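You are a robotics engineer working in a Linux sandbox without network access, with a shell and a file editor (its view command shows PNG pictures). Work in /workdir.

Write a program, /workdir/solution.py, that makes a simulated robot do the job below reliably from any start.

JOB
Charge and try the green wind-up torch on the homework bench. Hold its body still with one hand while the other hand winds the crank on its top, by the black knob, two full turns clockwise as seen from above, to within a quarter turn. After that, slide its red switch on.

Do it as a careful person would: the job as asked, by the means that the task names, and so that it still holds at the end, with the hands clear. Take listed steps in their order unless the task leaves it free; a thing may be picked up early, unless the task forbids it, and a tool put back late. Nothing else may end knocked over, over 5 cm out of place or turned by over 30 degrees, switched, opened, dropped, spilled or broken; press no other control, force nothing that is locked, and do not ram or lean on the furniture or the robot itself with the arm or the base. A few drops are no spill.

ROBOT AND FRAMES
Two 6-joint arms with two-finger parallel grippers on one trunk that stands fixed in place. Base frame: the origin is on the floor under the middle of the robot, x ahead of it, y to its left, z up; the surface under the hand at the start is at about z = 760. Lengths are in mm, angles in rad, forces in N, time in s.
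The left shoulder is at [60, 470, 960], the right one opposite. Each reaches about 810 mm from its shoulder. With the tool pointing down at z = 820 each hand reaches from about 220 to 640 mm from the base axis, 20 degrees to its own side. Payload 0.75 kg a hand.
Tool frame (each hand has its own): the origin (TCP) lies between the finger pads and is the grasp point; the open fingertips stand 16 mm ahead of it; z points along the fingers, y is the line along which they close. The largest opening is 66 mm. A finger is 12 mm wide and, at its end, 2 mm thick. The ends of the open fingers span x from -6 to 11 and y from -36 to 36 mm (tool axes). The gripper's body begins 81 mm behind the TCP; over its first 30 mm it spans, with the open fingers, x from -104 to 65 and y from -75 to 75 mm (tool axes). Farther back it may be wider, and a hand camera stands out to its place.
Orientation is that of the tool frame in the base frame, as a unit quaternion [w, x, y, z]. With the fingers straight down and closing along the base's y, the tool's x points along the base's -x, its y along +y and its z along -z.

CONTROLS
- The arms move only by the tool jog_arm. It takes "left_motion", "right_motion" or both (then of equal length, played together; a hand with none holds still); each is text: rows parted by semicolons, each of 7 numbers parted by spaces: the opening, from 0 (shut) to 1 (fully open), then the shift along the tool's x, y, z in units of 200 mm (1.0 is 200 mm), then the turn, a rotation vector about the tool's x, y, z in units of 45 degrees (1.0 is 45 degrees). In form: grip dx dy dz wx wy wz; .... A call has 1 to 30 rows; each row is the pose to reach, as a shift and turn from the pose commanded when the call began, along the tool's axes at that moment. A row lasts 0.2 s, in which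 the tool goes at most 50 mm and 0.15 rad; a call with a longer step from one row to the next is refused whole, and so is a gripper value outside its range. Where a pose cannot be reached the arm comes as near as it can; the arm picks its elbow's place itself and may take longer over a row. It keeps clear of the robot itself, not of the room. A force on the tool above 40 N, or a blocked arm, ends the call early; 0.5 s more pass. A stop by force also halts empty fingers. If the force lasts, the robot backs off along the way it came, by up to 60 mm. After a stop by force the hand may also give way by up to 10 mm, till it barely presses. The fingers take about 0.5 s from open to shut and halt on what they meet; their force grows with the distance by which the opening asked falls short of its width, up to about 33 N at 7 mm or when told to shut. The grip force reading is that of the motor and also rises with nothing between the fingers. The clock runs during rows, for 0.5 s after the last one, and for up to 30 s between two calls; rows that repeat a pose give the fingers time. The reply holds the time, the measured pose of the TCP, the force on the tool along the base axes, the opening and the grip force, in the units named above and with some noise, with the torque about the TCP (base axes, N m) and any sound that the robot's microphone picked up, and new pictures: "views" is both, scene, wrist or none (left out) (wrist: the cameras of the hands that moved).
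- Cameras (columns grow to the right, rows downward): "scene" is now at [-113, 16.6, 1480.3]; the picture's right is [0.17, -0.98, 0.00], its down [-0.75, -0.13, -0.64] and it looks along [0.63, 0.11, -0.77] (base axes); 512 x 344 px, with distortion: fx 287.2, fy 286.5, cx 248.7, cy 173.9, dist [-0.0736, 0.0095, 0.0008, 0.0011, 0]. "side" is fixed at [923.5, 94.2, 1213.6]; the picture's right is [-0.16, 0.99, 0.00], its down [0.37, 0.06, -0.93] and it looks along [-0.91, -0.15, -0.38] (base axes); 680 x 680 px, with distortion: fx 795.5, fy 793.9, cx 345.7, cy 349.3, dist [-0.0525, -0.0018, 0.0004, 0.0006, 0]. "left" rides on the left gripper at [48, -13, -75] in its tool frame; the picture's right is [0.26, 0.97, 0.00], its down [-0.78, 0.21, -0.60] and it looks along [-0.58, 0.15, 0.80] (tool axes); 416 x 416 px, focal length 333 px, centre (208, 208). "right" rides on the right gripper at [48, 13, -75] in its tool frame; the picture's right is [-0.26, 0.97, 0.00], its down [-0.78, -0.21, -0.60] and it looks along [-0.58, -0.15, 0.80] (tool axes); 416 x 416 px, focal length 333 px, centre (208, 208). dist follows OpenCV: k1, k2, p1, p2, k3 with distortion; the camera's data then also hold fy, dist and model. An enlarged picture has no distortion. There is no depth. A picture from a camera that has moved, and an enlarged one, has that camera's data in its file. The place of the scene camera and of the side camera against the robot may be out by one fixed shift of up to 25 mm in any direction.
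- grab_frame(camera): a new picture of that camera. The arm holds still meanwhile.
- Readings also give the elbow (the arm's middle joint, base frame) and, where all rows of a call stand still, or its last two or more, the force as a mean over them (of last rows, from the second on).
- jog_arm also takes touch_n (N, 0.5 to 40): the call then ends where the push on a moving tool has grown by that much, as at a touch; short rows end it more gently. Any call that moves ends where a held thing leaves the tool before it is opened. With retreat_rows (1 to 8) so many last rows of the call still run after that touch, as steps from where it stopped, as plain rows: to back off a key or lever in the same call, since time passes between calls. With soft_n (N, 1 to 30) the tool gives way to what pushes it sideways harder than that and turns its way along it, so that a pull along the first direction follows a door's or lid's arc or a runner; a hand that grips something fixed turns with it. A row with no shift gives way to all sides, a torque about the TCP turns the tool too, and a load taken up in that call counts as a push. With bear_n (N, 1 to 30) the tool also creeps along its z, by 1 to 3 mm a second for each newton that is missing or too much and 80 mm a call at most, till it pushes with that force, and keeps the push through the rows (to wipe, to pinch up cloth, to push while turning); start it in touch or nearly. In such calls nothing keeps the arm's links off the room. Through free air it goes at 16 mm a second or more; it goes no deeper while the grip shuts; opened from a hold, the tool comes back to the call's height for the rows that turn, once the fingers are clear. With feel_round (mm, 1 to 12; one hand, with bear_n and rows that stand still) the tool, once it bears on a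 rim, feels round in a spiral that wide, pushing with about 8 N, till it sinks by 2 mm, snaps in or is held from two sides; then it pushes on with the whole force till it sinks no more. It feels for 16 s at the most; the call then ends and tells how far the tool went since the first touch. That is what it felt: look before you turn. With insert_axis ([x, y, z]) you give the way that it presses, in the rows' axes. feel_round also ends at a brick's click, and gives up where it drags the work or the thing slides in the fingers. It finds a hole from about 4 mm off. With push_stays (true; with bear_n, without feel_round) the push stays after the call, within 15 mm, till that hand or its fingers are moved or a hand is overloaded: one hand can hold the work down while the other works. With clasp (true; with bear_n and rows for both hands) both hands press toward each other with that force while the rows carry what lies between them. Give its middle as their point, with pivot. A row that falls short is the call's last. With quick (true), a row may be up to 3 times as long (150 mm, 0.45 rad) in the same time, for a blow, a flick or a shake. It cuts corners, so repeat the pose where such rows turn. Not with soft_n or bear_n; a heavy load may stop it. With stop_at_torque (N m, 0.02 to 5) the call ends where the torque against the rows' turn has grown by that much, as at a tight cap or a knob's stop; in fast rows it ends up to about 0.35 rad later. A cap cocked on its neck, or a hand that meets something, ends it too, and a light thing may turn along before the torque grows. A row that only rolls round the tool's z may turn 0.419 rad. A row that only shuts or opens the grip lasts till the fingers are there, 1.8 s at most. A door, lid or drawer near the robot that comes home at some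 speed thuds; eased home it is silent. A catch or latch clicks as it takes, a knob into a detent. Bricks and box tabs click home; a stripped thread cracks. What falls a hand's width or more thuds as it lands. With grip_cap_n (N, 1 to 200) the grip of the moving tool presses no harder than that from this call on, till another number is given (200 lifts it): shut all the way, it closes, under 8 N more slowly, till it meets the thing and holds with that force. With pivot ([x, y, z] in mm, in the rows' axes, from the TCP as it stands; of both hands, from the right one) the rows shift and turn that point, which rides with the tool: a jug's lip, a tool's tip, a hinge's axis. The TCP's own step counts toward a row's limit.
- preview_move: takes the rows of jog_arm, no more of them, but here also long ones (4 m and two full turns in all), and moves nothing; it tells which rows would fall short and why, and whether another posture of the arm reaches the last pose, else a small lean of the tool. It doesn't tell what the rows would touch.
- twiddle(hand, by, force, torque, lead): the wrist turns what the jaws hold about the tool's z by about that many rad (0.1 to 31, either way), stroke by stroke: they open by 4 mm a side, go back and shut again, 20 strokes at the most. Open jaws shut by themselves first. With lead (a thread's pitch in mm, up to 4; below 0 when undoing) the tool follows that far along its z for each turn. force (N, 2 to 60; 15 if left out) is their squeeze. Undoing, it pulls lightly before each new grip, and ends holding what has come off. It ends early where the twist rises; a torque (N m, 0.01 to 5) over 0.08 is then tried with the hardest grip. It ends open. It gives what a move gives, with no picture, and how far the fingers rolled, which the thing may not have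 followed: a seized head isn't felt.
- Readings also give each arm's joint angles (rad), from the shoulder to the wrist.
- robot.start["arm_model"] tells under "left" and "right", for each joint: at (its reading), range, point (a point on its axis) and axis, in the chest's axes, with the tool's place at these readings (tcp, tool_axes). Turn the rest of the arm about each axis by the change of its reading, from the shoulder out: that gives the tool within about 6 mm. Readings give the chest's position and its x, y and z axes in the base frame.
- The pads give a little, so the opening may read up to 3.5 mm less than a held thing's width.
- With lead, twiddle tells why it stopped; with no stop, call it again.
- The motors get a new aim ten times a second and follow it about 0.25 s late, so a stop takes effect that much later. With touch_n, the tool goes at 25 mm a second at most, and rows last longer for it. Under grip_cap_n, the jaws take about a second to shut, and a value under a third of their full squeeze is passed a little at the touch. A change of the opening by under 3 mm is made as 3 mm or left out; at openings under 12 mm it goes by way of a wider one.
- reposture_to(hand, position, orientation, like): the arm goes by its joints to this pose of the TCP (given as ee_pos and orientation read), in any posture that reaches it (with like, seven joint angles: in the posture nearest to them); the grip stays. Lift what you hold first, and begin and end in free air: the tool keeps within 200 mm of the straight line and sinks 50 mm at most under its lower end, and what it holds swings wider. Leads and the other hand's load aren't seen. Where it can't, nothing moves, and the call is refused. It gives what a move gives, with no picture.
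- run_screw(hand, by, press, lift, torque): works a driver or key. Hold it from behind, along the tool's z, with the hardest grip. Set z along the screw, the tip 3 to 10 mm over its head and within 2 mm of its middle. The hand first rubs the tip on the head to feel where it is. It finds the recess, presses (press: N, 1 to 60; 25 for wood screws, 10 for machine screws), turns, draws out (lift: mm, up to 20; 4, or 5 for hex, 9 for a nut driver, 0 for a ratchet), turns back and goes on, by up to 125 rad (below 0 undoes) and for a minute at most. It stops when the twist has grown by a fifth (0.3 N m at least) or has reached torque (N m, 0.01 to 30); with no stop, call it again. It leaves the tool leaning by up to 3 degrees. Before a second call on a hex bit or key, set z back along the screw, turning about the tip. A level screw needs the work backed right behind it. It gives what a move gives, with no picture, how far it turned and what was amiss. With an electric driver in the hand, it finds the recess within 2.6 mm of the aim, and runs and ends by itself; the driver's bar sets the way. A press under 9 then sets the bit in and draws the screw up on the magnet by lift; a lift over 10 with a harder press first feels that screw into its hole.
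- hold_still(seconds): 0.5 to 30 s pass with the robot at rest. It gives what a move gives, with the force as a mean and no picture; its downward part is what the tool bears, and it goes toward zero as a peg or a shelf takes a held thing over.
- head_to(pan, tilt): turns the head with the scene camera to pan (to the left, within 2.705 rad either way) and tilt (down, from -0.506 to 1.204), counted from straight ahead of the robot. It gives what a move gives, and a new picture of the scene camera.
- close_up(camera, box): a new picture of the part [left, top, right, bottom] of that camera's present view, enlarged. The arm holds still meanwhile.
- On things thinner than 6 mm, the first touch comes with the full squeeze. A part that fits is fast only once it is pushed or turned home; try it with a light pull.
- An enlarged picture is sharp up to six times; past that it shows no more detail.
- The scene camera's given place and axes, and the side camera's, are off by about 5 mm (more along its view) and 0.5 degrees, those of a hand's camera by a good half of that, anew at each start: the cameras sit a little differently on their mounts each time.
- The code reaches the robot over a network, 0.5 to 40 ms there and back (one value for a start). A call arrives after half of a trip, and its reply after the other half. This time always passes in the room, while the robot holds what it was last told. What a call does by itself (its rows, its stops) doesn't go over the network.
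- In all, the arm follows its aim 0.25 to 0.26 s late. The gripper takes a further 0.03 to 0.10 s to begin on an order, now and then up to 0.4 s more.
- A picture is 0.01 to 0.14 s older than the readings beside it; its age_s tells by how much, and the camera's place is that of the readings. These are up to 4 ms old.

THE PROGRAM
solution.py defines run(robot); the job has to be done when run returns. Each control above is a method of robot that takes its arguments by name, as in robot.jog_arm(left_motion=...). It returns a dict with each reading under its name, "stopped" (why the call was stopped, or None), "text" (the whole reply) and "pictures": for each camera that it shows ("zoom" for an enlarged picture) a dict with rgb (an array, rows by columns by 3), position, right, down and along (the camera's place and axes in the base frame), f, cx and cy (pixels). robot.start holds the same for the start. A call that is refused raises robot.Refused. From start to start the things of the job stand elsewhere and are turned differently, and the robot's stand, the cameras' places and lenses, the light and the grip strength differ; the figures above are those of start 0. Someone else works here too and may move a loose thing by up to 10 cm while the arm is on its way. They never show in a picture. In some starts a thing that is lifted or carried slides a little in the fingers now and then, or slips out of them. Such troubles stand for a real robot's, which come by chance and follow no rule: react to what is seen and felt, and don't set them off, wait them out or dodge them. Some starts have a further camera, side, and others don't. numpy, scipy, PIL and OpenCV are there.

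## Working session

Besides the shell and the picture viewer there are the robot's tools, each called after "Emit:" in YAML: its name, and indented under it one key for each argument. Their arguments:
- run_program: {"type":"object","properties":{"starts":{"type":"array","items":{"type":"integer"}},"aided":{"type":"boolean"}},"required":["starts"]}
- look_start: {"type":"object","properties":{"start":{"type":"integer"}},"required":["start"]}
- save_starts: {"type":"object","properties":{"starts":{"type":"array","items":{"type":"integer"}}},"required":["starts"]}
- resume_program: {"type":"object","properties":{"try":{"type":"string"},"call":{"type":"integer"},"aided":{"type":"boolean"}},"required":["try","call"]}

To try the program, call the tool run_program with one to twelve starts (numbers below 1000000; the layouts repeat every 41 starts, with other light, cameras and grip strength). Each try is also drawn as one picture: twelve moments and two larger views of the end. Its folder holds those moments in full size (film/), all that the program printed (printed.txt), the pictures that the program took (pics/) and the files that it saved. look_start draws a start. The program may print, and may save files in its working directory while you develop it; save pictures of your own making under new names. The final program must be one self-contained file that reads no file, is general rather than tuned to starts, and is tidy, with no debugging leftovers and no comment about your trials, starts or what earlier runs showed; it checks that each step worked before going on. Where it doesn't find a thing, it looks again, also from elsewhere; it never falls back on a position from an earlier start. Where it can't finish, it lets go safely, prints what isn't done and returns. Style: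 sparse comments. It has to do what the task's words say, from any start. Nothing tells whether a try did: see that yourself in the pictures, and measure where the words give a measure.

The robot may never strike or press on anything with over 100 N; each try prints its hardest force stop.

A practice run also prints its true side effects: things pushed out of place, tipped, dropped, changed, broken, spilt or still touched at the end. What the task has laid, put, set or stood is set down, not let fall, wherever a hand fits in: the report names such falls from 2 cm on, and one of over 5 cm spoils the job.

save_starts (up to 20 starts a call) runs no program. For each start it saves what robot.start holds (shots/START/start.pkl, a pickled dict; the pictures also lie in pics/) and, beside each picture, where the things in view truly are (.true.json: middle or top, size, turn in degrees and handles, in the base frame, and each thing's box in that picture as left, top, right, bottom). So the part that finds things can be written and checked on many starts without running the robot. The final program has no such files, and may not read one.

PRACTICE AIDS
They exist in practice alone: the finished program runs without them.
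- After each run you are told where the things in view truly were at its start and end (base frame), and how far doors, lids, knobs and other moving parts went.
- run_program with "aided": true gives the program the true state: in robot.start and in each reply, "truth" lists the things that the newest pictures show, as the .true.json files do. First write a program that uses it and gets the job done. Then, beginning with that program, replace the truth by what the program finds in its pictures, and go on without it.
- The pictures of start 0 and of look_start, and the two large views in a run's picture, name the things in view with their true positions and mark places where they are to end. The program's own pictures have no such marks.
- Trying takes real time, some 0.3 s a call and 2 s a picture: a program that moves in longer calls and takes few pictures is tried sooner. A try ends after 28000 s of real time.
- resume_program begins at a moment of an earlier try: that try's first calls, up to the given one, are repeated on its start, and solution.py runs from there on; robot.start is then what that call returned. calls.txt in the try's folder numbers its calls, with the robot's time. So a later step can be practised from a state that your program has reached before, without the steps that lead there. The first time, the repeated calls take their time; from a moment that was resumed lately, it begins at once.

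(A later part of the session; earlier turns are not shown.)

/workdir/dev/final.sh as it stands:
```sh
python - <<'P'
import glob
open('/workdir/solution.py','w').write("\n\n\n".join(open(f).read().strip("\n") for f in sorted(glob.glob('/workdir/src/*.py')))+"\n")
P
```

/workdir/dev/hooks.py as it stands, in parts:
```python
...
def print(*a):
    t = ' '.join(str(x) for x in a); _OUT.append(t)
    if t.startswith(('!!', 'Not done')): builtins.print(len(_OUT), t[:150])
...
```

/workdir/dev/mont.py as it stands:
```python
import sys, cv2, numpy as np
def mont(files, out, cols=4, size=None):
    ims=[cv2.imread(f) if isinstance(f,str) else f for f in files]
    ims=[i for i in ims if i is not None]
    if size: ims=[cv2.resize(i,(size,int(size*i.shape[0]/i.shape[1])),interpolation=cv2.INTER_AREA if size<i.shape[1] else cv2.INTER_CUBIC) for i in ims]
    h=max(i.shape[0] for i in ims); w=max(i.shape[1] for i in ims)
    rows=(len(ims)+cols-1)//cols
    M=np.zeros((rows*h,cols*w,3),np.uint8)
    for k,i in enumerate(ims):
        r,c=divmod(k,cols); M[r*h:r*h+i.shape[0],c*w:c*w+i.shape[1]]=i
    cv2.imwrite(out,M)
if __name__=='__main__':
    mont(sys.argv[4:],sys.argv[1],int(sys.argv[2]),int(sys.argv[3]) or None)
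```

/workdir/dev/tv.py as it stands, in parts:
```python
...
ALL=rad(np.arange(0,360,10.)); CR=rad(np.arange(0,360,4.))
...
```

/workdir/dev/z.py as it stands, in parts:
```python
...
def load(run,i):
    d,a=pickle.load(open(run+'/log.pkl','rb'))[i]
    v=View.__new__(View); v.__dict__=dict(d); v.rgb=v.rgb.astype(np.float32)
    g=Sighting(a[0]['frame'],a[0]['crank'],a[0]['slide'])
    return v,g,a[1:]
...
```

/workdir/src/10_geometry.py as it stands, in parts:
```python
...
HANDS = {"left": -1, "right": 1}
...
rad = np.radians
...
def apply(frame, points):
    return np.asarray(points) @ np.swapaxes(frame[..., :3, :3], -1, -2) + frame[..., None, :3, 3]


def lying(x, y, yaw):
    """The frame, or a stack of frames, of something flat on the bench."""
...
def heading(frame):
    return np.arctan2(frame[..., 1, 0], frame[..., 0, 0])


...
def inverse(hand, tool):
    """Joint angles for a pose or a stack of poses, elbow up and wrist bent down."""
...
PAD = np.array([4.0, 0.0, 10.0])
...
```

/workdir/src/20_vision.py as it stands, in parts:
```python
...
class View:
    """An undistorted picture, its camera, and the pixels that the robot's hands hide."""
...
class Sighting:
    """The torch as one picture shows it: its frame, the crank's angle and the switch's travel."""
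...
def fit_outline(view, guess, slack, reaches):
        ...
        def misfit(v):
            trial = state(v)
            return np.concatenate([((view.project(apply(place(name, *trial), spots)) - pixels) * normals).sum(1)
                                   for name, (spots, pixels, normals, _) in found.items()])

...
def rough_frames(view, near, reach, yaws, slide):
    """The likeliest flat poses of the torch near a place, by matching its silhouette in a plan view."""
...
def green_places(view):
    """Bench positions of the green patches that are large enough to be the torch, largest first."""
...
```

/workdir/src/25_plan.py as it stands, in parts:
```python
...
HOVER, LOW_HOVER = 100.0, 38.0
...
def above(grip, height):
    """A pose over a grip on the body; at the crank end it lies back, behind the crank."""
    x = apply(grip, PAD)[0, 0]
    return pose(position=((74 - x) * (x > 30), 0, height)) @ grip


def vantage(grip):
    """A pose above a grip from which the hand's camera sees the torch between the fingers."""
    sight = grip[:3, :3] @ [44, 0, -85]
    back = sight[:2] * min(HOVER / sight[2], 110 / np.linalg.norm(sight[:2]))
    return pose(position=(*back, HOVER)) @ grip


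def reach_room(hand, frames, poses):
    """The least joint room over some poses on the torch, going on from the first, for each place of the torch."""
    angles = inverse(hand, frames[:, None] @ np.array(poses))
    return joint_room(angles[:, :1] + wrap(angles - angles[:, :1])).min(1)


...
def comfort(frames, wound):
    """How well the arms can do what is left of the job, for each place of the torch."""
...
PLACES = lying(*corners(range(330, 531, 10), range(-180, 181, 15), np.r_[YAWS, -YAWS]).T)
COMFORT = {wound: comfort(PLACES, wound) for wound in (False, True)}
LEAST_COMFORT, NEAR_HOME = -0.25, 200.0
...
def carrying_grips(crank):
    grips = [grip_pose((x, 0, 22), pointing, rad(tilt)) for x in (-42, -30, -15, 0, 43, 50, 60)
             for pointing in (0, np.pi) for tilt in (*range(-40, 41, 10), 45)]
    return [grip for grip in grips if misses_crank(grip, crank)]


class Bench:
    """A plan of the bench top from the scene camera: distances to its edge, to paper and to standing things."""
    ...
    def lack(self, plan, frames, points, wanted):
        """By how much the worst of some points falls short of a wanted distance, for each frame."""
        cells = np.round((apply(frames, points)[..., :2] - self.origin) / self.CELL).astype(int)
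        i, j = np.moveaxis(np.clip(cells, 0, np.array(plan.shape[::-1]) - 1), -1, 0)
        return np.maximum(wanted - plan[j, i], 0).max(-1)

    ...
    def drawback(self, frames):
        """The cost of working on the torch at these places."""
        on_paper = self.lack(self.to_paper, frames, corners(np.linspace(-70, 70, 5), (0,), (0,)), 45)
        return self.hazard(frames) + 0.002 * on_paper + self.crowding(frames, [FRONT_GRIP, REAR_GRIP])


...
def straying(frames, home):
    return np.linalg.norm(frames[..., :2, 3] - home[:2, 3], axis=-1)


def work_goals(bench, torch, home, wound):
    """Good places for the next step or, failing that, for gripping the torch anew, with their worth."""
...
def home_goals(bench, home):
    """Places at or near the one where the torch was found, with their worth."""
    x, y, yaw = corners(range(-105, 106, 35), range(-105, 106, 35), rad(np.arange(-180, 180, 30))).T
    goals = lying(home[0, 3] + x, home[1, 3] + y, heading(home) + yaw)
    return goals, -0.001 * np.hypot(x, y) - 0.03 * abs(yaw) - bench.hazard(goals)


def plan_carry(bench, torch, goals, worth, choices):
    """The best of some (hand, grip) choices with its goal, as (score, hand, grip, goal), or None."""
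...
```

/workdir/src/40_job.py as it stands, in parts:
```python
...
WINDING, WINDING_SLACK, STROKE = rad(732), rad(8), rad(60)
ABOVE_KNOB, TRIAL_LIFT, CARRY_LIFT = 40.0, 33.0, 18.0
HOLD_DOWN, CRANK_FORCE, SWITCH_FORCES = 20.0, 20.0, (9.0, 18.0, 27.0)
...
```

Emit:
run_program:
  starts: [205,210,212,216,219,223,227,230,234,237,241,244]
  aided: false

```text
start 205: the program ran to its end; ended at 331 s after 259 calls; force stops 0; side effects: none; picture: runs/047_start205/film.png
truly, at the start (base frame, mm): wind-up torch middle [385.0, -29.0, 782.0], turned -162.0 degrees; torch crank middle [341.0, -19.0, 823.0], turned to -0.0 degrees (shut 0.0, open 360.0); wind-up torch switch middle [425.0, -12.0, 811.0], slid to 0.0 (shut 0.0, open 14.0); reading award middle [430.0, -300.0, 760.0], its own corners [[360.0, -408.0, 760.0], [508.0, -402.0, 760.0], [500.0, -192.0, 760.0], [352.0, -198.0, 760.0]], 100% lying open; rubber stamp middle [615.0, -140.0, 794.0], turned -85.0 degrees
truly, at the end (base frame, mm): wind-up torch middle [401.0, -56.0, 782.0], turned -92.0 degrees; torch crank middle [377.0, -89.0, 823.0], turned to 732.9 degrees (shut 0.0, open 360.0); wind-up torch switch middle [398.0, -27.0, 811.0], slid to 14.0 (shut 0.0, open 14.0); reading award middle [430.0, -300.0, 760.0], its own corners [[360.0, -408.0, 760.0], [508.0, -402.0, 760.0], [500.0, -192.0, 760.0], [352.0, -198.0, 760.0]], 100% lying open; battery tester key middle [605.0, 373.0, 779.0], slid to -0.0 (shut 0.0, open 2.0); battery tester middle [625.0, 405.0, 775.0], turned -90.0 degrees; big pink eraser middle [615.0, -435.0, 769.0], turned -82.0 degrees
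truly, parts that move: torch crank turns from 0 (shut) to 360 (open) degrees: -0 at the start, -3.6 to 732.9 on the way, 732.9 at the end; wind-up torch switch slides from 0 (shut) to 14 (open) mm: 0 at the start, 0 to 14 on the way, 14 at the end; battery tester key slides from 0 (shut) to 2 (open) mm: -0 at the start, -0 to -0 on the way, -0 at the end; bench right drawer slides from 0 (shut) to 328 (open) mm: 0 at the start, 0 to 0 on the way, 0 at the end; bench left drawer slides from 0 (shut) to 328 (open) mm: 0 at the start, 0 to 0 on the way, 0 at the end; label maker power key slides from 0 (shut) to 2 (open) mm: -0 at the start, -0 to -0 on the way, -0 at the end; label maker delete key slides from 0 (shut) to 2 (open) mm: -0 at the start, -0 to -0 on the way, -0 at the end; hundreds rod bottom bead slides from 0 (shut) to 23 (open) mm: -0 at the start, -0 to -0 on the way, -0 at the end

start 210: the program ran to its end; ended at 401 s after 316 calls; force stops 0; side effects: none; picture: runs/047_start210/film.png
truly, at the start (base frame, mm): wind-up torch middle [379.0, -461.0, 782.0], turned -39.0 degrees; torch crank middle [394.0, -503.0, 823.0], turned to 0.0 degrees (shut 0.0, open 360.0); wind-up torch switch middle [342.0, -437.0, 811.0], slid to 0.0 (shut 0.0, open 14.0); rubber stamp middle [371.0, -569.0, 794.0], turned -130.0 degrees
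truly, at the end (base frame, mm): wind-up torch middle [486.0, -363.0, 782.0], turned 51.0 degrees; torch crank middle [525.0, -351.0, 823.0], turned to 731.5 degrees (shut 0.0, open 360.0); wind-up torch switch middle [471.0, -389.0, 811.0], slid to 14.0 (shut 0.0, open 14.0); rubber stamp middle [371.0, -569.0, 794.0], turned -130.0 degrees; reading award middle [127.0, -552.0, 760.0], its own corners [[2.0, -578.0, 760.0], [110.0, -679.0, 760.0], [253.0, -525.0, 760.0], [145.0, -424.0, 760.0]], 100% lying open; red ink pad middle [421.0, -640.0, 766.0], turned -135.0 degrees
truly, parts that move: torch crank turns from 0 (shut) to 360 (open) degrees: 0 at the start, -0.3 to 731.6 on the way, 731.5 at the end; wind-up torch switch slides from 0 (shut) to 14 (open) mm: 0 at the start, 0 to 14 on the way, 14 at the end; bench right drawer slides from 0 (shut) to 328 (open) mm: 0 at the start, 0 to 0 on the way, 0 at the end; label maker power key slides from 0 (shut) to 2 (open) mm: -0 at the start, -0 to -0 on the way, -0 at the end; label maker delete key slides from 0 (shut) to 2 (open) mm: -0 at the start, -0 to -0 on the way, -0 at the end; label maker s key slides from 0 (shut) to 2 (open) mm: -0 at the start, -0 to -0 on the way, -0 at the end; label maker print key slides from 0 (shut) to 2 (open) mm: -0 at the start, -0 to -0 on the way, -0 at the end; label maker j key slides from 0 (shut) to 2 (open) mm: -0 at the start, -0 to -0 on the way, -0 at the end

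start 212: the program ran to its end; ended at 352 s after 258 calls; force stops 1, the hardest at 40 N; side effects: none; picture: runs/047_start212/film.png
truly, at the start (base frame, mm): wind-up torch middle [405.0, 78.0, 782.0], turned 147.0 degrees; torch crank middle [385.0, 119.0, 823.0], turned to 0.0 degrees (shut 0.0, open 360.0); wind-up torch switch middle [444.0, 58.0, 811.0], slid to 0.0 (shut 0.0, open 14.0); battery tester key middle [605.0, 323.0, 779.0], slid to -0.0 (shut 0.0, open 2.0); battery tester middle [625.0, 355.0, 775.0], turned -90.0 degrees; calculator minus key middle [634.0, 479.0, 776.0], slid to -0.0 (shut 0.0, open 2.0); sums worksheet middle [680.0, 150.0, 760.0], its own corners [[575.0, 224.0, 760.0], [575.0, 76.0, 760.0], [785.0, 76.0, 760.0], [785.0, 224.0, 760.0]], 100% lying open; bench left drawer middle [523.0, 314.0, 647.0], slid to 0.0 (shut 0.0, open 328.0); calculator times key middle [660.0, 481.0, 776.0], slid to -0.0 (shut 0.0, open 2.0); rubber stamp middle [615.0, -190.0, 794.0], turned -85.0 degrees; rechargeable battery middle [728.0, 324.0, 771.0], turned -90.0 degrees; reading award middle [430.0, -350.0, 760.0], its own corners [[360.0, -458.0, 760.0], [508.0, -452.0, 760.0], [500.0, -242.0, 760.0], [352.0, -248.0, 760.0]], 100% lying open
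truly, at the end (base frame, mm): wind-up torch middle [405.0, 88.0, 782.0], turned 81.0 degrees; torch crank middle [433.0, 119.0, 823.0], turned to 729.1 degrees (shut 0.0, open 360.0); wind-up torch switch middle [404.0, 58.0, 811.0], slid to 14.0 (shut 0.0, open 14.0); reading award middle [430.0, -350.0, 760.0], its own corners [[360.0, -458.0, 760.0], [508.0, -452.0, 760.0], [500.0, -242.0, 760.0], [352.0, -248.0, 760.0]], 100% lying open; battery tester key middle [605.0, 323.0, 779.0], slid to -0.0 (shut 0.0, open 2.0); battery tester middle [625.0, 355.0, 775.0], turned -90.0 degrees
truly, parts that move: torch crank turns from 0 (shut) to 360 (open) degrees: 0 at the start, -0.9 to 729.3 on the way, 729.1 at the end; wind-up torch switch slides from 0 (shut) to 14 (open) mm: 0 at the start, 0 to 14 on the way, 14 at the end; battery tester key slides from 0 (shut) to 2 (open) mm: -0 at the start, -0 to -0 on the way, -0 at the end; calculator minus key slides from 0 (shut) to 2 (open) mm: -0 at the start, -0 to -0 on the way, -0 at the end; bench left drawer slides from 0 (shut) to 328 (open) mm: 0 at the start, 0 to 0 on the way, 0 at the end; calculator times key slides from 0 (shut) to 2 (open) mm: -0 at the start, -0 to -0 on the way, -0 at the end; bench right drawer slides from 0 (shut) to 328 (open) mm: 0 at the start, 0 to 0 on the way, 0 at the end; calculator clear key slides from 0 (shut) to 2 (open) mm: -0 at the start, -0 to -0 on the way, -0 at the end

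start 216: the program ran to its end; ended at 334 s after 255 calls; force stops 1, the hardest at 40 N; side effects: none; picture: runs/047_start216/film.png
truly, at the start (base frame, mm): wind-up torch middle [427.0, -112.0, 782.0], turned 0.0 degrees; torch crank middle [466.0, -135.0, 823.0], turned to 0.0 degrees (shut 0.0, open 360.0); wind-up torch switch middle [384.0, -116.0, 811.0], slid to 0.0 (shut 0.0, open 14.0); reading award middle [430.0, -400.0, 760.0], its own corners [[360.0, -508.0, 760.0], [508.0, -502.0, 760.0], [500.0, -293.0, 760.0], [352.0, -298.0, 760.0]], 100% lying open
truly, at the end (base frame, mm): wind-up torch middle [411.0, -89.0, 782.0], turned -84.0 degrees; torch crank middle [391.0, -127.0, 823.0], turned to 728.0 degrees (shut 0.0, open 360.0); wind-up torch switch middle [404.0, -60.0, 811.0], slid to 14.0 (shut 0.0, open 14.0); reading award middle [430.0, -400.0, 760.0], its own corners [[360.0, -508.0, 760.0], [508.0, -502.0, 760.0], [500.0, -293.0, 760.0], [352.0, -298.0, 760.0]], 100% lying open; calculator plus key middle [608.0, 428.0, 776.0], slid to -0.0 (shut 0.0, open 2.0); calculator equals key middle [607.0, 454.0, 776.0], slid to -0.0 (shut 0.0, open 2.0); calculator zero key middle [606.0, 480.0, 776.0], slid to -0.0 (shut 0.0, open 2.0); battery tester key middle [605.0, 273.0, 779.0], slid to -0.0 (shut 0.0, open 2.0); calculator clear key middle [604.0, 506.0, 776.0], slid to -0.0 (shut 0.0, open 2.0); calculator minus key middle [634.0, 429.0, 776.0], slid to -0.0 (shut 0.0, open 2.0); calculator three key middle [633.0, 455.0, 776.0], slid to -0.0 (shut 0.0, open 2.0); battery tester middle [625.0, 305.0, 775.0], turned -90.0 degrees
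truly, parts that move: torch crank turns from 0 (shut) to 360 (open) degrees: 0 at the start, 0 to 728 on the way, 728 at the end; wind-up torch switch slides from 0 (shut) to 14 (open) mm: 0 at the start, 0 to 14 on the way, 14 at the end; calculator plus key slides from 0 (shut) to 2 (open) mm: -0 at the start, -0 to -0 on the way, -0 at the end; calculator equals key slides from 0 (shut) to 2 (open) mm: -0 at the start, -0 to -0 on the way, -0 at the end; battery tester key slides from 0 (shut) to 2 (open) mm: -0 at the start, -0 to -0 on the way, -0 at the end; calculator zero key slides from 0 (shut) to 2 (open) mm: -0 at the start, -0 to -0 on the way, -0 at the end; bench right drawer slides from 0 (shut) to 328 (open) mm: 0 at the start, 0 to 0 on the way, 0 at the end; bench left drawer slides from 0 (shut) to 328 (open) mm: 0 at the start, 0 to 0 on the way, 0 at the end

start 219: the program ran to its end; ended at 381 s after 304 calls; force stops 0; side effects: none; picture: runs/047_start219/film.png
truly, at the start (base frame, mm): wind-up torch middle [383.0, -64.0, 782.0], turned 146.0 degrees; torch crank middle [364.0, -23.0, 823.0], turned to 0.0 degrees (shut 0.0, open 360.0); wind-up torch switch middle [421.0, -85.0, 811.0], slid to 0.0 (shut 0.0, open 14.0); rubber stamp middle [515.0, -190.0, 794.0], turned -85.0 degrees; reading award middle [330.0, -350.0, 760.0], its own corners [[260.0, -458.0, 760.0], [408.0, -452.0, 760.0], [400.0, -242.0, 760.0], [252.0, -248.0, 760.0]], 100% lying open; sums worksheet middle [580.0, 150.0, 760.0], its own corners [[475.0, 224.0, 760.0], [475.0, 76.0, 760.0], [685.0, 76.0, 760.0], [685.0, 224.0, 760.0]], 100% lying open; battery tester key middle [505.0, 323.0, 779.0], slid to -0.0 (shut 0.0,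 open 2.0); red ink pad middle [600.0, -205.0, 766.0], turned -90.0 degrees; battery tester middle [525.0, 355.0, 775.0], turned -90.0 degrees; reading log pad middle [570.0, -345.0, 764.0], turned -92.0 degrees
truly, at the end (base frame, mm): wind-up torch middle [357.0, -54.0, 782.0], turned 86.0 degrees; torch crank middle [382.0, -22.0, 823.0], turned to 732.1 degrees (shut 0.0, open 360.0); wind-up torch switch middle [359.0, -84.0, 811.0], slid to 14.0 (shut 0.0, open 14.0); reading award middle [330.0, -350.0, 760.0], its own corners [[260.0, -458.0, 760.0], [408.0, -452.0, 760.0], [400.0, -242.0, 760.0], [252.0, -248.0, 760.0]], 100% lying open; battery tester key middle [505.0, 323.0, 779.0], slid to -0.0 (shut 0.0, open 2.0); battery tester middle [525.0, 355.0, 775.0], turned -90.0 degrees; big pink eraser middle [515.0, -485.0, 769.0], turned -82.0 degrees; rubber stamp middle [515.0, -190.0, 794.0], turned -85.0 degrees; reading log pad middle [570.0, -345.0, 764.0], turned -92.0 degrees; hundreds rod bottom bead middle [495.0, -605.0, 781.0], slid to -0.0 (shut 0.0, open 23.0); hundreds rod third bead middle [520.0, -605.0, 781.0], slid to -0.0 (shut 0.0, open 23.0); calculator middle [565.0, 520.0, 770.0], turned -87.0 degrees; hundreds rod second bead middle [544.0, -605.0, 781.0], slid to -0.0 (shut 0.0, open 23.0); tens rod bottom bead middle [495.0, -655.0, 781.0], slid to -0.0 (shut 0.0, open 23.0); rechargeable battery middle [628.0, 386.0, 771.0], turned -90.0 degrees
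truly, parts that move: torch crank turns from 0 (shut) to 360 (open) degrees: 0 at the start, 0 to 732.2 on the way, 732.1 at the end; wind-up torch switch slides from 0 (shut) to 14 (open) mm: 0 at the start, 0 to 14 on the way, 14 at the end; battery tester key slides from 0 (shut) to 2 (open) mm: -0 at the start, -0 to -0 on the way, -0 at the end; hundreds rod bottom bead slides from 0 (shut) to 23 (open) mm: -0 at the start, -0 to -0 on the way, -0 at the end; hundreds rod third bead slides from 0 (shut) to 23 (open) mm: -0 at the start, -0 to -0 on the way, -0 at the end; calculator equals key slides from 0 (shut) to 2 (open) mm: -0 at the start, -0 to -0 on the way, -0 at the end; label maker power key slides from 0 (shut) to 2 (open) mm: -0 at the start, -0 to -0 on the way, -0 at the end; label maker delete key slides from 0 (shut) to 2 (open) mm: -0 at the start, -0 to -0 on the way, -0 at the end

start 223: the program ran to its end; ended at 319 s after 236 calls; force stops 0; side effects: none; picture: runs/047_start223/film.png
truly, at the start (base frame, mm): wind-up torch middle [466.0, 100.0, 782.0], turned 150.0 degrees; torch crank middle [445.0, 139.0, 823.0], turned to 0.0 degrees (shut 0.0, open 360.0); wind-up torch switch middle [506.0, 81.0, 811.0], slid to 0.0 (shut 0.0, open 14.0); rubber stamp middle [615.0, -140.0, 794.0], turned -85.0 degrees; reading award middle [430.0, -300.0, 760.0], its own corners [[360.0, -408.0, 760.0], [508.0, -402.0, 760.0], [500.0, -193.0, 760.0], [352.0, -198.0, 760.0]], 100% lying open
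truly, at the end (base frame, mm): wind-up torch middle [426.0, 55.0, 782.0], turned 89.0 degrees; torch crank middle [449.0, 88.0, 823.0], turned to 733.3 degrees (shut 0.0, open 360.0); wind-up torch switch middle [429.0, 26.0, 811.0], slid to 14.0 (shut 0.0, open 14.0); reading award middle [430.0, -300.0, 760.0], its own corners [[360.0, -408.0, 760.0], [508.0, -402.0, 760.0], [500.0, -193.0, 760.0], [352.0, -198.0, 760.0]], 100% lying open; battery tester key middle [605.0, 373.0, 779.0], slid to -0.0 (shut 0.0, open 2.0)
truly, parts that move: torch crank turns from 0 (shut) to 360 (open) degrees: 0 at the start, 0 to 733.3 on the way, 733.3 at the end; wind-up torch switch slides from 0 (shut) to 14 (open) mm: 0 at the start, 0 to 14 on the way, 14 at the end; battery tester key slides from 0 (shut) to 2 (open) mm: -0 at the start, -0 to -0 on the way, -0 at the end; bench left drawer slides from 0 (shut) to 328 (open) mm: 0 at the start, 0 to 0 on the way, 0 at the end; bench right drawer slides from 0 (shut) to 328 (open) mm: 0 at the start, 0 to 0 on the way, 0 at the end; calculator plus key slides from 0 (shut) to 2 (open) mm: -0 at the start, -0 to -0 on the way, -0 at the end; calculator minus key slides from 0 (shut) to 2 (open) mm: -0 at the start, -0 to -0 on the way, -0 at the end

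start 227: the program ran to its end; ended at 323 s after 264 calls; force stops 0; side effects: none; picture: runs/047_start227/film.png
truly, at the start (base frame, mm): wind-up torch middle [453.0, 130.0, 782.0], turned -124.0 degrees; torch crank middle [412.0, 111.0, 823.0], turned to 0.0 degrees (shut 0.0, open 360.0); wind-up torch switch middle [473.0, 169.0, 811.0], slid to 0.0 (shut 0.0, open 14.0); calculator equals key middle [657.0, 454.0, 776.0], slid to -0.0 (shut 0.0, open 2.0); calculator plus key middle [658.0, 428.0, 776.0], slid to -0.0 (shut 0.0, open 2.0); calculator zero key middle [655.0, 480.0, 776.0], slid to -0.0 (shut 0.0, open 2.0); calculator clear key middle [654.0, 506.0, 776.0], slid to -0.0 (shut 0.0, open 2.0); calculator three key middle [683.0, 455.0, 776.0], slid to -0.0 (shut 0.0, open 2.0); calculator minus key middle [684.0, 429.0, 776.0], slid to -0.0 (shut 0.0, open 2.0); calculator two key middle [681.0, 481.0, 776.0], slid to -0.0 (shut 0.0, open 2.0); calculator one key middle [680.0, 507.0, 776.0], slid to -0.0 (shut 0.0, open 2.0); calculator six key middle [709.0, 457.0, 776.0], slid to -0.0 (shut 0.0, open 2.0); battery tester middle [675.0, 305.0, 775.0], turned -90.0 degrees; calculator times key middle [710.0, 431.0, 776.0], slid to -0.0 (shut 0.0, open 2.0); calculator five key middle [707.0, 483.0, 776.0], slid to -0.0 (shut 0.0, open 2.0); calculator four key middle [706.0, 509.0, 776.0], slid to -0.0 (shut 0.0, open 2.0)
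truly, at the end (base frame, mm): wind-up torch middle [467.0, 6.0, 782.0], turned -96.0 degrees; torch crank middle [442.0, -25.0, 823.0], turned to 732.5 degrees (shut 0.0, open 360.0); wind-up torch switch middle [466.0, 35.0, 811.0], slid to 14.0 (shut 0.0, open 14.0); reading award middle [480.0, -400.0, 760.0], its own corners [[410.0, -508.0, 760.0], [558.0, -502.0, 760.0], [550.0, -292.0, 760.0], [402.0, -298.0, 760.0]], 100% lying open
truly, parts that move: torch crank turns from 0 (shut) to 360 (open) degrees: 0 at the start, -0.4 to 732.5 on the way, 732.5 at the end; wind-up torch switch slides from 0 (shut) to 14 (open) mm: 0 at the start, 0 to 14 on the way, 14 at the end; calculator equals key slides from 0 (shut) to 2 (open) mm: -0 at the start, -0 to -0 on the way, -0 at the end; calculator plus key slides from 0 (shut) to 2 (open) mm: -0 at the start, -0 to -0 on the way, -0 at the end; calculator zero key slides from 0 (shut) to 2 (open) mm: -0 at the start, -0 to -0 on the way, -0 at the end; calculator clear key slides from 0 (shut) to 2 (open) mm: -0 at the start, -0 to -0 on the way, -0 at the end; calculator three key slides from 0 (shut) to 2 (open) mm: -0 at the start, -0 to -0 on the way, -0 at the end; calculator minus key slides from 0 (shut) to 2 (open) mm: -0 at the start, -0 to -0 on the way, -0 at the end

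start 230: the program ran to its end; ended at 332 s after 264 calls; force stops 0; side effects: none; picture: runs/047_start230/film.png
truly, at the start (base frame, mm): wind-up torch middle [454.0, 41.0, 782.0], turned -46.0 degrees; torch crank middle [464.0, -3.0, 823.0], turned to 0.0 degrees (shut 0.0, open 360.0); wind-up torch switch middle [421.0, 70.0, 811.0], slid to 0.0 (shut 0.0, open 14.0); reading award middle [330.0, -250.0, 760.0], its own corners [[260.0, -358.0, 760.0], [408.0, -352.0, 760.0], [400.0, -142.0, 760.0], [252.0, -148.0, 760.0]], 100% lying open; rubber stamp middle [515.0, -90.0, 794.0], turned -85.0 degrees; sums worksheet middle [580.0, 250.0, 760.0], its own corners [[475.0, 324.0, 760.0], [475.0, 176.0, 760.0], [685.0, 176.0, 760.0], [685.0, 324.0, 760.0]], 100% lying open; battery tester key middle [505.0, 423.0, 779.0], slid to -0.0 (shut 0.0, open 2.0); reading log pad middle [570.0, -245.0, 764.0], turned -92.0 degrees; red ink pad middle [600.0, -105.0, 766.0], turned -90.0 degrees; battery tester middle [525.0, 455.0, 775.0], turned -90.0 degrees; big pink eraser middle [515.0, -385.0, 769.0], turned -82.0 degrees; rechargeable battery middle [628.0, 424.0, 771.0], turned -90.0 degrees
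truly, at the end (base frame, mm): wind-up torch middle [399.0, 21.0, 782.0], turned -96.0 degrees; torch crank middle [374.0, -10.0, 823.0], turned to 732.6 degrees (shut 0.0, open 360.0); wind-up torch switch middle [398.0, 51.0, 811.0], slid to 14.0 (shut 0.0, open 14.0); reading award middle [330.0, -250.0, 760.0], its own corners [[260.0, -358.0, 760.0], [408.0, -352.0, 760.0], [400.0, -142.0, 760.0], [252.0, -148.0, 760.0]], 100% lying open; battery tester key middle [505.0, 423.0, 779.0], slid to -0.0 (shut 0.0, open 2.0); hundreds rod bottom bead middle [495.0, -505.0, 781.0], slid to -0.0 (shut 0.0, open 23.0); big pink eraser middle [515.0, -385.0, 769.0], turned -82.0 degrees; hundreds rod third bead middle [520.0, -505.0, 781.0], slid to -0.0 (shut 0.0, open 23.0); battery tester middle [525.0, 455.0, 775.0], turned -90.0 degrees; tens rod bottom bead middle [495.0, -555.0, 781.0], slid to -0.0 (shut 0.0, open 23.0); hundreds rod second bead middle [544.0, -505.0, 781.0], slid to -0.0 (shut 0.0, open 23.0); tens rod third bead middle [520.0, -555.0, 781.0], slid to -0.0 (shut 0.0, open 23.0); calculator plus key middle [508.0, 578.0, 776.0], slid to -0.0 (shut 0.0, open 2.0); hundreds rod top bead middle [569.0, -505.0, 781.0], slid to -0.0 (shut 0.0, open 23.0); ones rod bottom bead middle [495.0, -605.0, 781.0], slid to -0.0 (shut 0.0, open 23.0); tens rod second bead middle [544.0, -555.0, 781.0], slid to -0.0 (shut 0.0, open 23.0)
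truly, parts that move: torch crank turns from 0 (shut) to 360 (open) degrees: 0 at the start, -0.4 to 732.6 on the way, 732.6 at the end; wind-up torch switch slides from 0 (shut) to 14 (open) mm: 0 at the start, 0 to 14 on the way, 14 at the end; battery tester key slides from 0 (shut) to 2 (open) mm: -0 at the start, -0 to -0 on the way, -0 at the end; calculator plus key slides from 0 (shut) to 2 (open) mm: -0 at the start, -0 to -0 on the way, -0 at the end; calculator equals key slides from 0 (shut) to 2 (open) mm: -0 at the start, -0 to -0 on the way, -0 at the end; calculator minus key slides from 0 (shut) to 2 (open) mm: -0 at the start, -0 to -0 on the way, -0 at the end; calculator zero key slides from 0 (shut) to 2 (open) mm: -0 at the start, -0 to -0 on the way, -0 at the end; calculator three key slides from 0 (shut) to 2 (open) mm: -0 at the start, -0 to -0 on the way, -0 at the end

start 234: the program ran to its end; ended at 351 s after 270 calls; force stops 0; side effects: none; picture: runs/047_start234/film.png
truly, at the start (base frame, mm): wind-up torch middle [488.0, 255.0, 782.0], turned -32.0 degrees; torch crank middle [508.0, 214.0, 823.0], turned to 0.0 degrees (shut 0.0, open 360.0); wind-up torch switch middle [449.0, 274.0, 811.0], slid to 0.0 (shut 0.0, open 14.0); reading award middle [430.0, -300.0, 760.0], its own corners [[360.0, -408.0, 760.0], [508.0, -402.0, 760.0], [500.0, -192.0, 760.0], [352.0, -198.0, 760.0]], 100% lying open; rubber stamp middle [615.0, -140.0, 794.0], turned -85.0 degrees; battery tester key middle [605.0, 373.0, 779.0], slid to -0.0 (shut 0.0, open 2.0)
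truly, at the end (base frame, mm): wind-up torch middle [403.0, 104.0, 782.0], turned 81.0 degrees; torch crank middle [431.0, 133.0, 823.0], turned to 731.1 degrees (shut 0.0, open 360.0); wind-up torch switch middle [402.0, 74.0, 811.0], slid to 14.0 (shut 0.0, open 14.0); reading award middle [430.0, -300.0, 760.0], its own corners [[360.0, -408.0, 760.0], [508.0, -402.0, 760.0], [500.0, -192.0, 760.0], [352.0, -198.0, 760.0]], 100% lying open; battery tester key middle [605.0, 373.0, 779.0], slid to -0.0 (shut 0.0, open 2.0); big pink eraser middle [615.0, -435.0, 769.0], turned -82.0 degrees
truly, parts that move: torch crank turns from 0 (shut) to 360 (open) degrees: 0 at the start, -0.1 to 731.1 on the way, 731.1 at the end; wind-up torch switch slides from 0 (shut) to 14 (open) mm: 0 at the start, 0 to 14 on the way, 14 at the end; battery tester key slides from 0 (shut) to 2 (open) mm: -0 at the start, -0 to -0 on the way, -0 at the end; bench left drawer slides from 0 (shut) to 328 (open) mm: 0 at the start, 0 to 0 on the way, 0 at the end; calculator plus key slides from 0 (shut) to 2 (open) mm: -0 at the start, -0 to -0 on the way, -0 at the end; calculator minus key slides from 0 (shut) to 2 (open) mm: -0 at the start, -0 to -0 on the way, -0 at the end; calculator equals key slides from 0 (shut) to 2 (open) mm: -0 at the start, -0 to -0 on the way, -0 at the end; calculator times key slides from 0 (shut) to 2 (open) mm: -0 at the start, -0 to -0 on the way, -0 at the end

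start 237: the program ran to its end; ended at 316 s after 245 calls; force stops 1, the hardest at 40 N; side effects: none; picture: runs/047_start237/film.png
truly, at the start (base frame, mm): wind-up torch middle [443.0, -64.0, 782.0], turned -64.0 degrees; torch crank middle [439.0, -109.0, 823.0], turned to 0.0 degrees (shut 0.0, open 360.0); wind-up torch switch middle [420.0, -27.0, 811.0], slid to 0.0 (shut 0.0, open 14.0); reading award middle [430.0, -350.0, 760.0], its own corners [[360.0, -458.0, 760.0], [508.0, -452.0, 760.0], [500.0, -243.0, 760.0], [352.0, -248.0, 760.0]], 100% lying open; rubber stamp middle [615.0, -190.0, 794.0], turned -85.0 degrees
truly, at the end (base frame, mm): wind-up torch middle [447.0, -45.0, 782.0], turned -76.0 degrees; torch crank middle [433.0, -83.0, 823.0], turned to 732.8 degrees (shut 0.0, open 360.0); wind-up torch switch middle [436.0, -17.0, 811.0], slid to 14.0 (shut 0.0, open 14.0); reading award middle [430.0, -350.0, 760.0], its own corners [[360.0, -458.0, 760.0], [508.0, -452.0, 760.0], [500.0, -243.0, 760.0], [352.0, -248.0, 760.0]], 100% lying open; battery tester key middle [605.0, 323.0, 779.0], slid to -0.0 (shut 0.0, open 2.0); calculator plus key middle [608.0, 478.0, 776.0], slid to -0.0 (shut 0.0, open 2.0)
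truly, parts that move: torch crank turns from 0 (shut) to 360 (open) degrees: 0 at the start, -0.1 to 733 on the way, 732.8 at the end; wind-up torch switch slides from 0 (shut) to 14 (open) mm: 0 at the start, 0 to 14 on the way, 14 at the end; battery tester key slides from 0 (shut) to 2 (open) mm: -0 at the start, -0 to -0 on the way, -0 at the end; calculator plus key slides from 0 (shut) to 2 (open) mm: -0 at the start, -0 to -0 on the way, -0 at the end; bench right drawer slides from 0 (shut) to 328 (open) mm: 0 at the start, 0 to 0 on the way, 0 at the end; label maker power key slides from 0 (shut) to 2 (open) mm: -0 at the start, -0 to -0 on the way, -0 at the end; label maker delete key slides from 0 (shut) to 2 (open) mm: -0 at the start, -0 to -0 on the way, -0 at the end; label maker s key slides from 0 (shut) to 2 (open) mm: -0 at the start, -0 to -0 on the way, -0 at the end

start 241: the program ran to its end; ended at 416 s after 332 calls; force stops 0; side effects: none; picture: runs/047_start241/film.png
truly, at the start (base frame, mm): wind-up torch middle [437.0, 112.0, 782.0], turned -9.0 degrees; torch crank middle [471.0, 83.0, 823.0], turned to 0.0 degrees (shut 0.0, open 360.0); wind-up torch switch middle [393.0, 115.0, 811.0], slid to 0.0 (shut 0.0, open 14.0); rubber stamp middle [615.0, -190.0, 794.0], turned -85.0 degrees; reading award middle [430.0, -350.0, 760.0], its own corners [[360.0, -458.0, 760.0], [508.0, -452.0, 760.0], [500.0, -243.0, 760.0], [352.0, -248.0, 760.0]], 100% lying open
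truly, at the end (base frame, mm): wind-up torch middle [452.0, 113.0, 782.0], turned -96.0 degrees; torch crank middle [427.0, 83.0, 823.0], turned to 736.0 degrees (shut 0.0, open 360.0); wind-up torch switch middle [451.0, 142.0, 811.0], slid to 14.0 (shut 0.0, open 14.0); reading award middle [430.0, -350.0, 760.0], its own corners [[360.0, -458.0, 760.0], [508.0, -452.0, 760.0], [500.0, -243.0, 760.0], [352.0, -248.0, 760.0]], 100% lying open; battery tester key middle [605.0, 323.0, 779.0], slid to -0.0 (shut 0.0, open 2.0); battery tester middle [625.0, 355.0, 775.0], turned -90.0 degrees
truly, parts that move: torch crank turns from 0 (shut) to 360 (open) degrees: 0 at the start, -1.1 to 736.1 on the way, 736 at the end; wind-up torch switch slides from 0 (shut) to 14 (open) mm: 0 at the start, 0 to 14 on the way, 14 at the end; battery tester key slides from 0 (shut) to 2 (open) mm: -0 at the start, -0 to -0 on the way, -0 at the end; calculator plus key slides from 0 (shut) to 2 (open) mm: -0 at the start, -0 to -0 on the way, -0 at the end; bench left drawer slides from 0 (shut) to 328 (open) mm: 0 at the start, 0 to 0 on the way, 0 at the end; bench right drawer slides from 0 (shut) to 328 (open) mm: 0 at the start, 0 to 0 on the way, 0 at the end

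start 244: the program ran to its end; ended at 341 s after 248 calls; force stops 0; side effects: none; picture: runs/047_start244/film.png
truly, at the start (base frame, mm): wind-up torch middle [523.0, -65.0, 782.0], turned -176.0 degrees; torch crank middle [484.0, -45.0, 823.0], turned to 0.0 degrees (shut 0.0, open 360.0); wind-up torch switch middle [567.0, -59.0, 811.0], slid to 0.0 (shut 0.0, open 14.0); reading award middle [430.0, -350.0, 760.0], its own corners [[360.0, -458.0, 760.0], [508.0, -452.0, 760.0], [500.0, -242.0, 760.0], [352.0, -248.0, 760.0]], 100% lying open; rubber stamp middle [615.0, -190.0, 794.0], turned -85.0 degrees; battery tester key middle [605.0, 323.0, 779.0], slid to -0.0 (shut 0.0, open 2.0)
truly, at the end (base frame, mm): wind-up torch middle [411.0, -83.0, 782.0], turned -79.0 degrees; torch crank middle [396.0, -119.0, 823.0], turned to 734.1 degrees (shut 0.0, open 360.0); wind-up torch switch middle [401.0, -55.0, 811.0], slid to 14.0 (shut 0.0, open 14.0); reading award middle [430.0, -350.0, 760.0], its own corners [[360.0, -458.0, 760.0], [508.0, -452.0, 760.0], [500.0, -242.0, 760.0], [352.0, -248.0, 760.0]], 100% lying open; battery tester key middle [605.0, 323.0, 779.0], slid to -0.0 (shut 0.0, open 2.0); calculator plus key middle [608.0, 478.0, 776.0], slid to -0.0 (shut 0.0, open 2.0); battery tester middle [625.0, 355.0, 775.0], turned -90.0 degrees; big pink eraser middle [615.0, -485.0, 769.0], turned -82.0 degrees
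truly, parts that move: torch crank turns from 0 (shut) to 360 (open) degrees: 0 at the start, -1 to 734.1 on the way, 734.1 at the end; wind-up torch switch slides from 0 (shut) to 14 (open) mm: 0 at the start, 0 to 14 on the way, 14 at the end; battery tester key slides from 0 (shut) to 2 (open) mm: -0 at the start, -0 to -0 on the way, -0 at the end; calculator plus key slides from 0 (shut) to 2 (open) mm: -0 at the start, -0 to -0 on the way, -0 at the end; bench right drawer slides from 0 (shut) to 328 (open) mm: 0 at the start, 0 to 0 on the way, 0 at the end; label maker power key slides from 0 (shut) to 2 (open) mm: -0 at the start, -0 to -0 on the way, -0 at the end; bench left drawer slides from 0 (shut) to 328 (open) mm: 0 at the start, 0 to 0 on the way, 0 at the end; label maker delete key slides from 0 (shut) to 2 (open) mm: -0 at the start, -0 to -0 on the way, -0 at the end
```

```bash
cd /workdir && for d in runs/047_*; do echo "$d: printed=[$(cat $d/printed.txt | head -3)] surveys=$(grep -c head_to $d/calls.txt)"; done; ls runs/047_start212; head -5 runs/047_start212/calls.txt | cut -c1-250; grep -n -i -E "stop|thud|slid|slip|left the" runs/047_*/calls.txt | cut -c1-260 | head -20
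```

```text
runs/047_start205: printed=[] surveys=3
runs/047_start210: printed=[] surveys=4
runs/047_start212: printed=[] surveys=3
runs/047_start216: printed=[] surveys=3
runs/047_start219: printed=[] surveys=3
runs/047_start223: printed=[] surveys=3
runs/047_start227: printed=[] surveys=3
runs/047_start230: printed=[] surveys=3
runs/047_start234: printed=[] surveys=4
runs/047_start237: printed=[] surveys=3
runs/047_start241: printed=[] surveys=4
runs/047_start244: printed=[] surveys=3
calls.txt
film
film.png
pics
printed.txt
solution.py
1 2.6 s jog_arm
2 7.0 s jog_arm
3 8.2 s head_to
4 8.3 s close_up
5 13.7 s jog_arm
```

View /workdir/runs/047_start241/film.png

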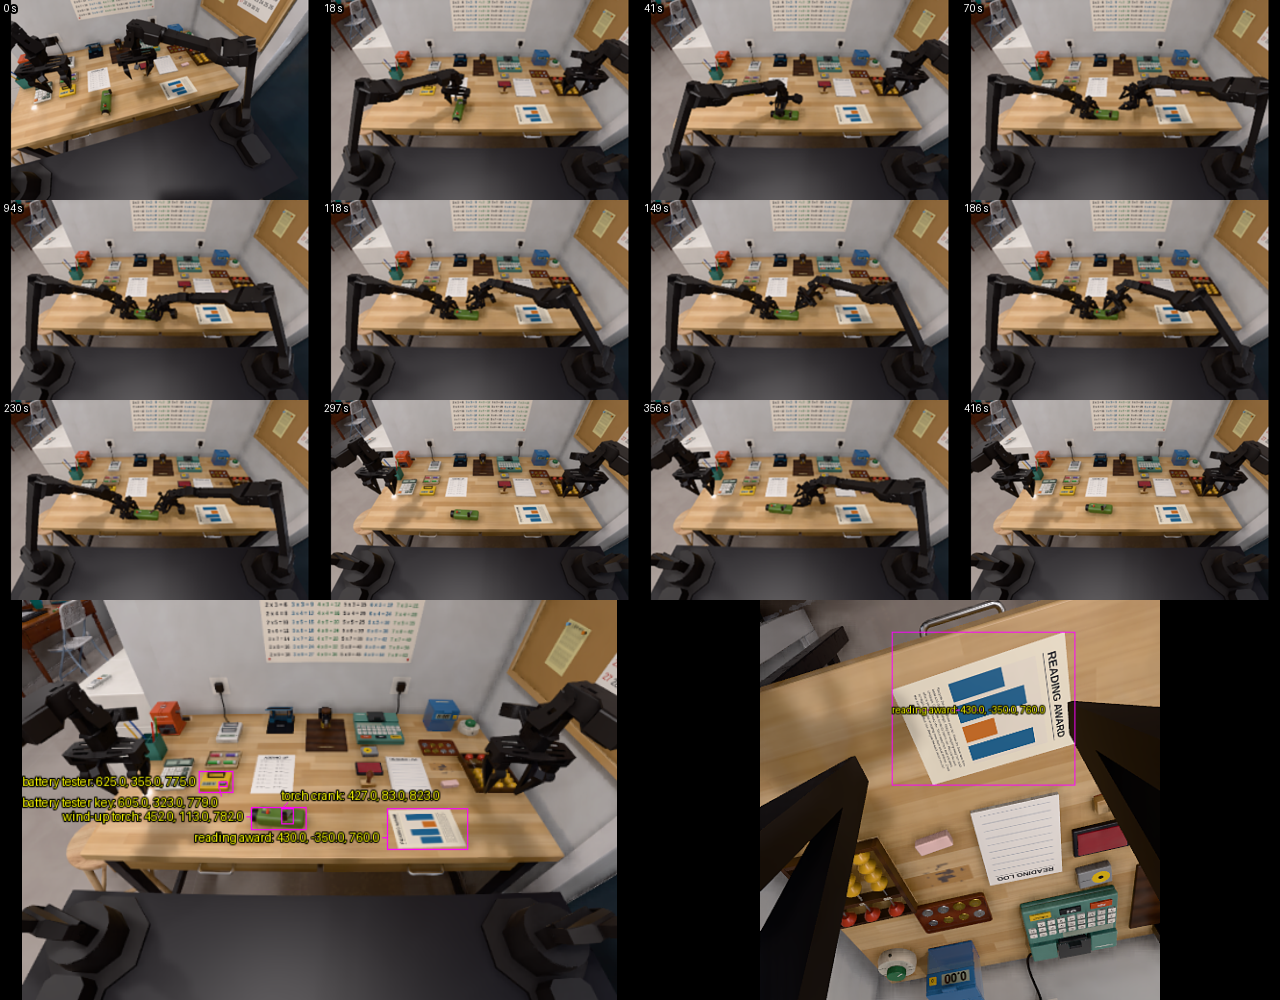

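```bash
cd /workdir && sed -i 's/TRIAL_LIFT/FIRST_LIFT/g' src/40_job.py && sed -i 's/trial = state(v)/then = state(v)/; s/place(name, \*trial)/place(name, *then)/' src/20_vision.py && cat > dev/tp4.py <<'E'
import sys; sys.path.insert(0,'/workdir/dev')
from tv import *
from multiprocessing import Pool
def one(i):
    rng=np.random.default_rng(i); outs=[]
    s=pickle.load(open(f'shots/{i}/start.pkl','rb'))
    T={t['name']:t for t in json.load(open(f'shots/{i}/pics/000_scene.true.json'))['things']}
    v=View(s['pictures']['scene']); pl=green_places(v); f0=rough_frames(v,pl[0],40,ALL,0)[0]
    f0=rough_frames(v,f0[:3,3],15,heading(f0)+rad(np.arange(-8,9,2)),0)[0]
    b=Bench(v,Sighting(f0,rad(-90),0)); d=np.array(T['wind-up torch']['centre'][:2])-f0[:2,3]; b.origin+=d; f0[:2,3]+=d
    G={w:carrying_grips(rad(-102 if w else -90)) for w in (False,True)}
    for k in range(4):
        a=rng.uniform(0,6.28); r=rng.uniform(50,100)
        f=lying(f0[0,3]+r*np.cos(a),f0[1,3]+r*np.sin(a),heading(f0)+rng.uniform(-.7,.7)); home=f
        if b.lack(b.to_edge,f[None],np.zeros((1,3)),40)[0]>0: continue
        out='%2d %s %4d'%(i,f[:2,3].round(),np.degrees(heading(f))); n=0; bad=False
        for wound in (False,True):
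            best=(COMFORT[wound]-b.drawback(PLACES)).max()
            for attempt in range(10):
                c=comfort(f[None],wound)[0]; fit=c-b.drawback(f[None])[0]
                if fit>best-(.2 if wound else .07)-.02*attempt and c>LEAST_COMFORT: break
                plan=plan_carry(b,f,*work_goals(b,f,home,wound),[(h,g) for h in HANDS for g in G[wound]])
                if plan is None: out+=' NONE'; bad=True; break
                f=plan[3]; n+=1
                out+=' %s->%s %d'%(plan[1][0],f[:2,3],np.degrees(heading(f)))
            out+=' |'
        for k in range(6):
            if straying(f,home)<NEAR_HOME: break
            plan=plan_carry(b,f,*home_goals(b,home),[(h,g) for h in HANDS for g in G[True]])
            if plan is None: out+=' NONE'; bad=True; break
            f=plan[3]; n+=1; out+=' back %s->%s'%(plan[1][0],f[:2,3].round())
        outs.append((n,bad,out))
    return outs
if __name__=='__main__':
    R=sum(Pool(4).map(one,range(41)),[])
    print(len(R),np.bincount([r[0] for r in R]))
    for n,bad,o in R:
        if bad or n>2: print(o)
E
nproc; time OMP_NUM_THREADS=1 timeout 560 python dev/tp4.py
```

```text
2
139 [  2 111  22   4]
 5 [ 409. -546.]  -38 r->[ 470. -135.] -70 | r->[ 480. -150.] 110 | back r->[ 444. -511.]
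 5 [ 367. -410.]  -49 r->[ 470. -135.] -70 | r->[ 480. -150.] 110 | back r->[ 367. -410.]
 5 [ 335. -433.]  -76 r->[ 470. -135.] -70 | r->[ 480. -150.] 110 | back r->[ 335. -433.]
 5 [ 462. -462.]  -61 r->[ 470. -135.] -70 | r->[ 480. -150.] 110 | back r->[ 462. -462.]
16 [578. -91.]  -72 NONE | NONE |
real	1m25.096s
user	2m25.697s
sys	0m13.836s
```

```bash
cd /workdir && cat > dev/tp5.py <<'E'
import sys; sys.path.insert(0,'/workdir/dev')
from tv import *
G=carrying_grips(rad(-90))
f=lying(578,-91,rad(-72))
for h in HANDS:
    R=sorted([(reach_room(h,f[None],[g,above(g,HOVER),vantage(g)])[0],reach_room(h,f[None],[g])[0],apply(g,PAD)[0,0],np.degrees(np.arcsin(g[2,0])),np.degrees(np.arctan2(g[1,2],g[0,2])),inverse(h,f@g)) for g in G],key=lambda r:-r[0])[:3]
    for r in R: print(h,np.array(r[:5]),r[5])
for i in range(41):
    T={t['name']:t for t in json.load(open(f'shots/{i}/pics/000_scene.true.json'))['things']}['wind-up torch']
    if T['centre'][0]>480: print(i,T['centre'],T['yaw'])
# map of the share of headings that can be gripped
Y=rad(np.arange(-180,180,15))
for x in range(500,661,20):
    row=[]
    for y in range(-300,301,60):
        F=lying(x+0*Y,y+0*Y,Y)
        m=np.max([reach_room(h,F,[g,above(g,HOVER),vantage(g)]) for h in HANDS for g in G],0)
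        row.append(int(100*(m>0.01).mean()))
    print(x,row)
E
python dev/tp5.py
```

```text
left [ -0.07  -0.07 -42.    45.     0.  ] [-0.69  1.24  0.58 -0.62  0.72 -2.23]
left [ -0.16  -0.16 -42.     0.     0.  ] [-0.8   1.33  0.2  -0.    1.61 -2.68]
left [ -0.16  -0.16 -42.     0.   180.  ] [-0.8   1.33  0.2   0.    1.61  0.45]
right [ -0.16  -0.16 -15.     0.   180.  ] [0.65 1.33 0.2  0.   1.62 1.9 ]
right [ -0.16  -0.16 -15.     0.     0.  ] [ 0.66  1.33  0.2  -0.    1.62 -1.23]
right [ -0.16  -0.16 -30.     0.   180.  ] [0.67 1.33 0.2  0.   1.62 1.93]
2 [525.0, -38.0, 782.0] -118.0
8 [537.0, -41.0, 782.0] -118.0
9 [536.0, 18.0, 782.0] -88.0
15 [490.0, 69.0, 782.0] -109.0
16 [513.0, -25.0, 782.0] -39.0
23 [508.0, -29.0, 782.0] -101.0
27 [499.0, 227.0, 782.0] -59.0
29 [488.0, 254.0, 782.0] -32.0
31 [525.0, -27.0, 782.0] -15.0
39 [523.0, -66.0, 782.0] -177.0
500 [100, 100, 100, 100, 100, 100, 100, 100, 100, 100, 100]
520 [100, 100, 100, 100, 100, 100, 100, 100, 100, 100, 100]
540 [100, 100, 100, 100, 100, 100, 100, 100, 100, 100, 100]
560 [100, 100, 100, 91, 100, 100, 100, 91, 100, 100, 100]
580 [100, 100, 91, 79, 100, 100, 100, 79, 91, 100, 100]
600 [100, 91, 75, 75, 91, 87, 91, 75, 75, 91, 100]
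620 [91, 83, 75, 66, 62, 75, 62, 66, 75, 83, 91]
640 [83, 83, 66, 58, 54, 66, 54, 58, 66, 83, 83]
660 [75, 66, 66, 58, 41, 50, 41, 58, 66, 66, 75]
```

```bash
cd /workdir && sh dev/final.sh && python -c "import solution" && grep -n -i -E "truth|open\(|pickle|trial|debug" solution.py; md5sum solution.py; rm -rf /tmp/src_v22; cp -r src /tmp/src_v22
```

```text
decf13ad4c416dfae4091e1ece1f714e  solution.py
```

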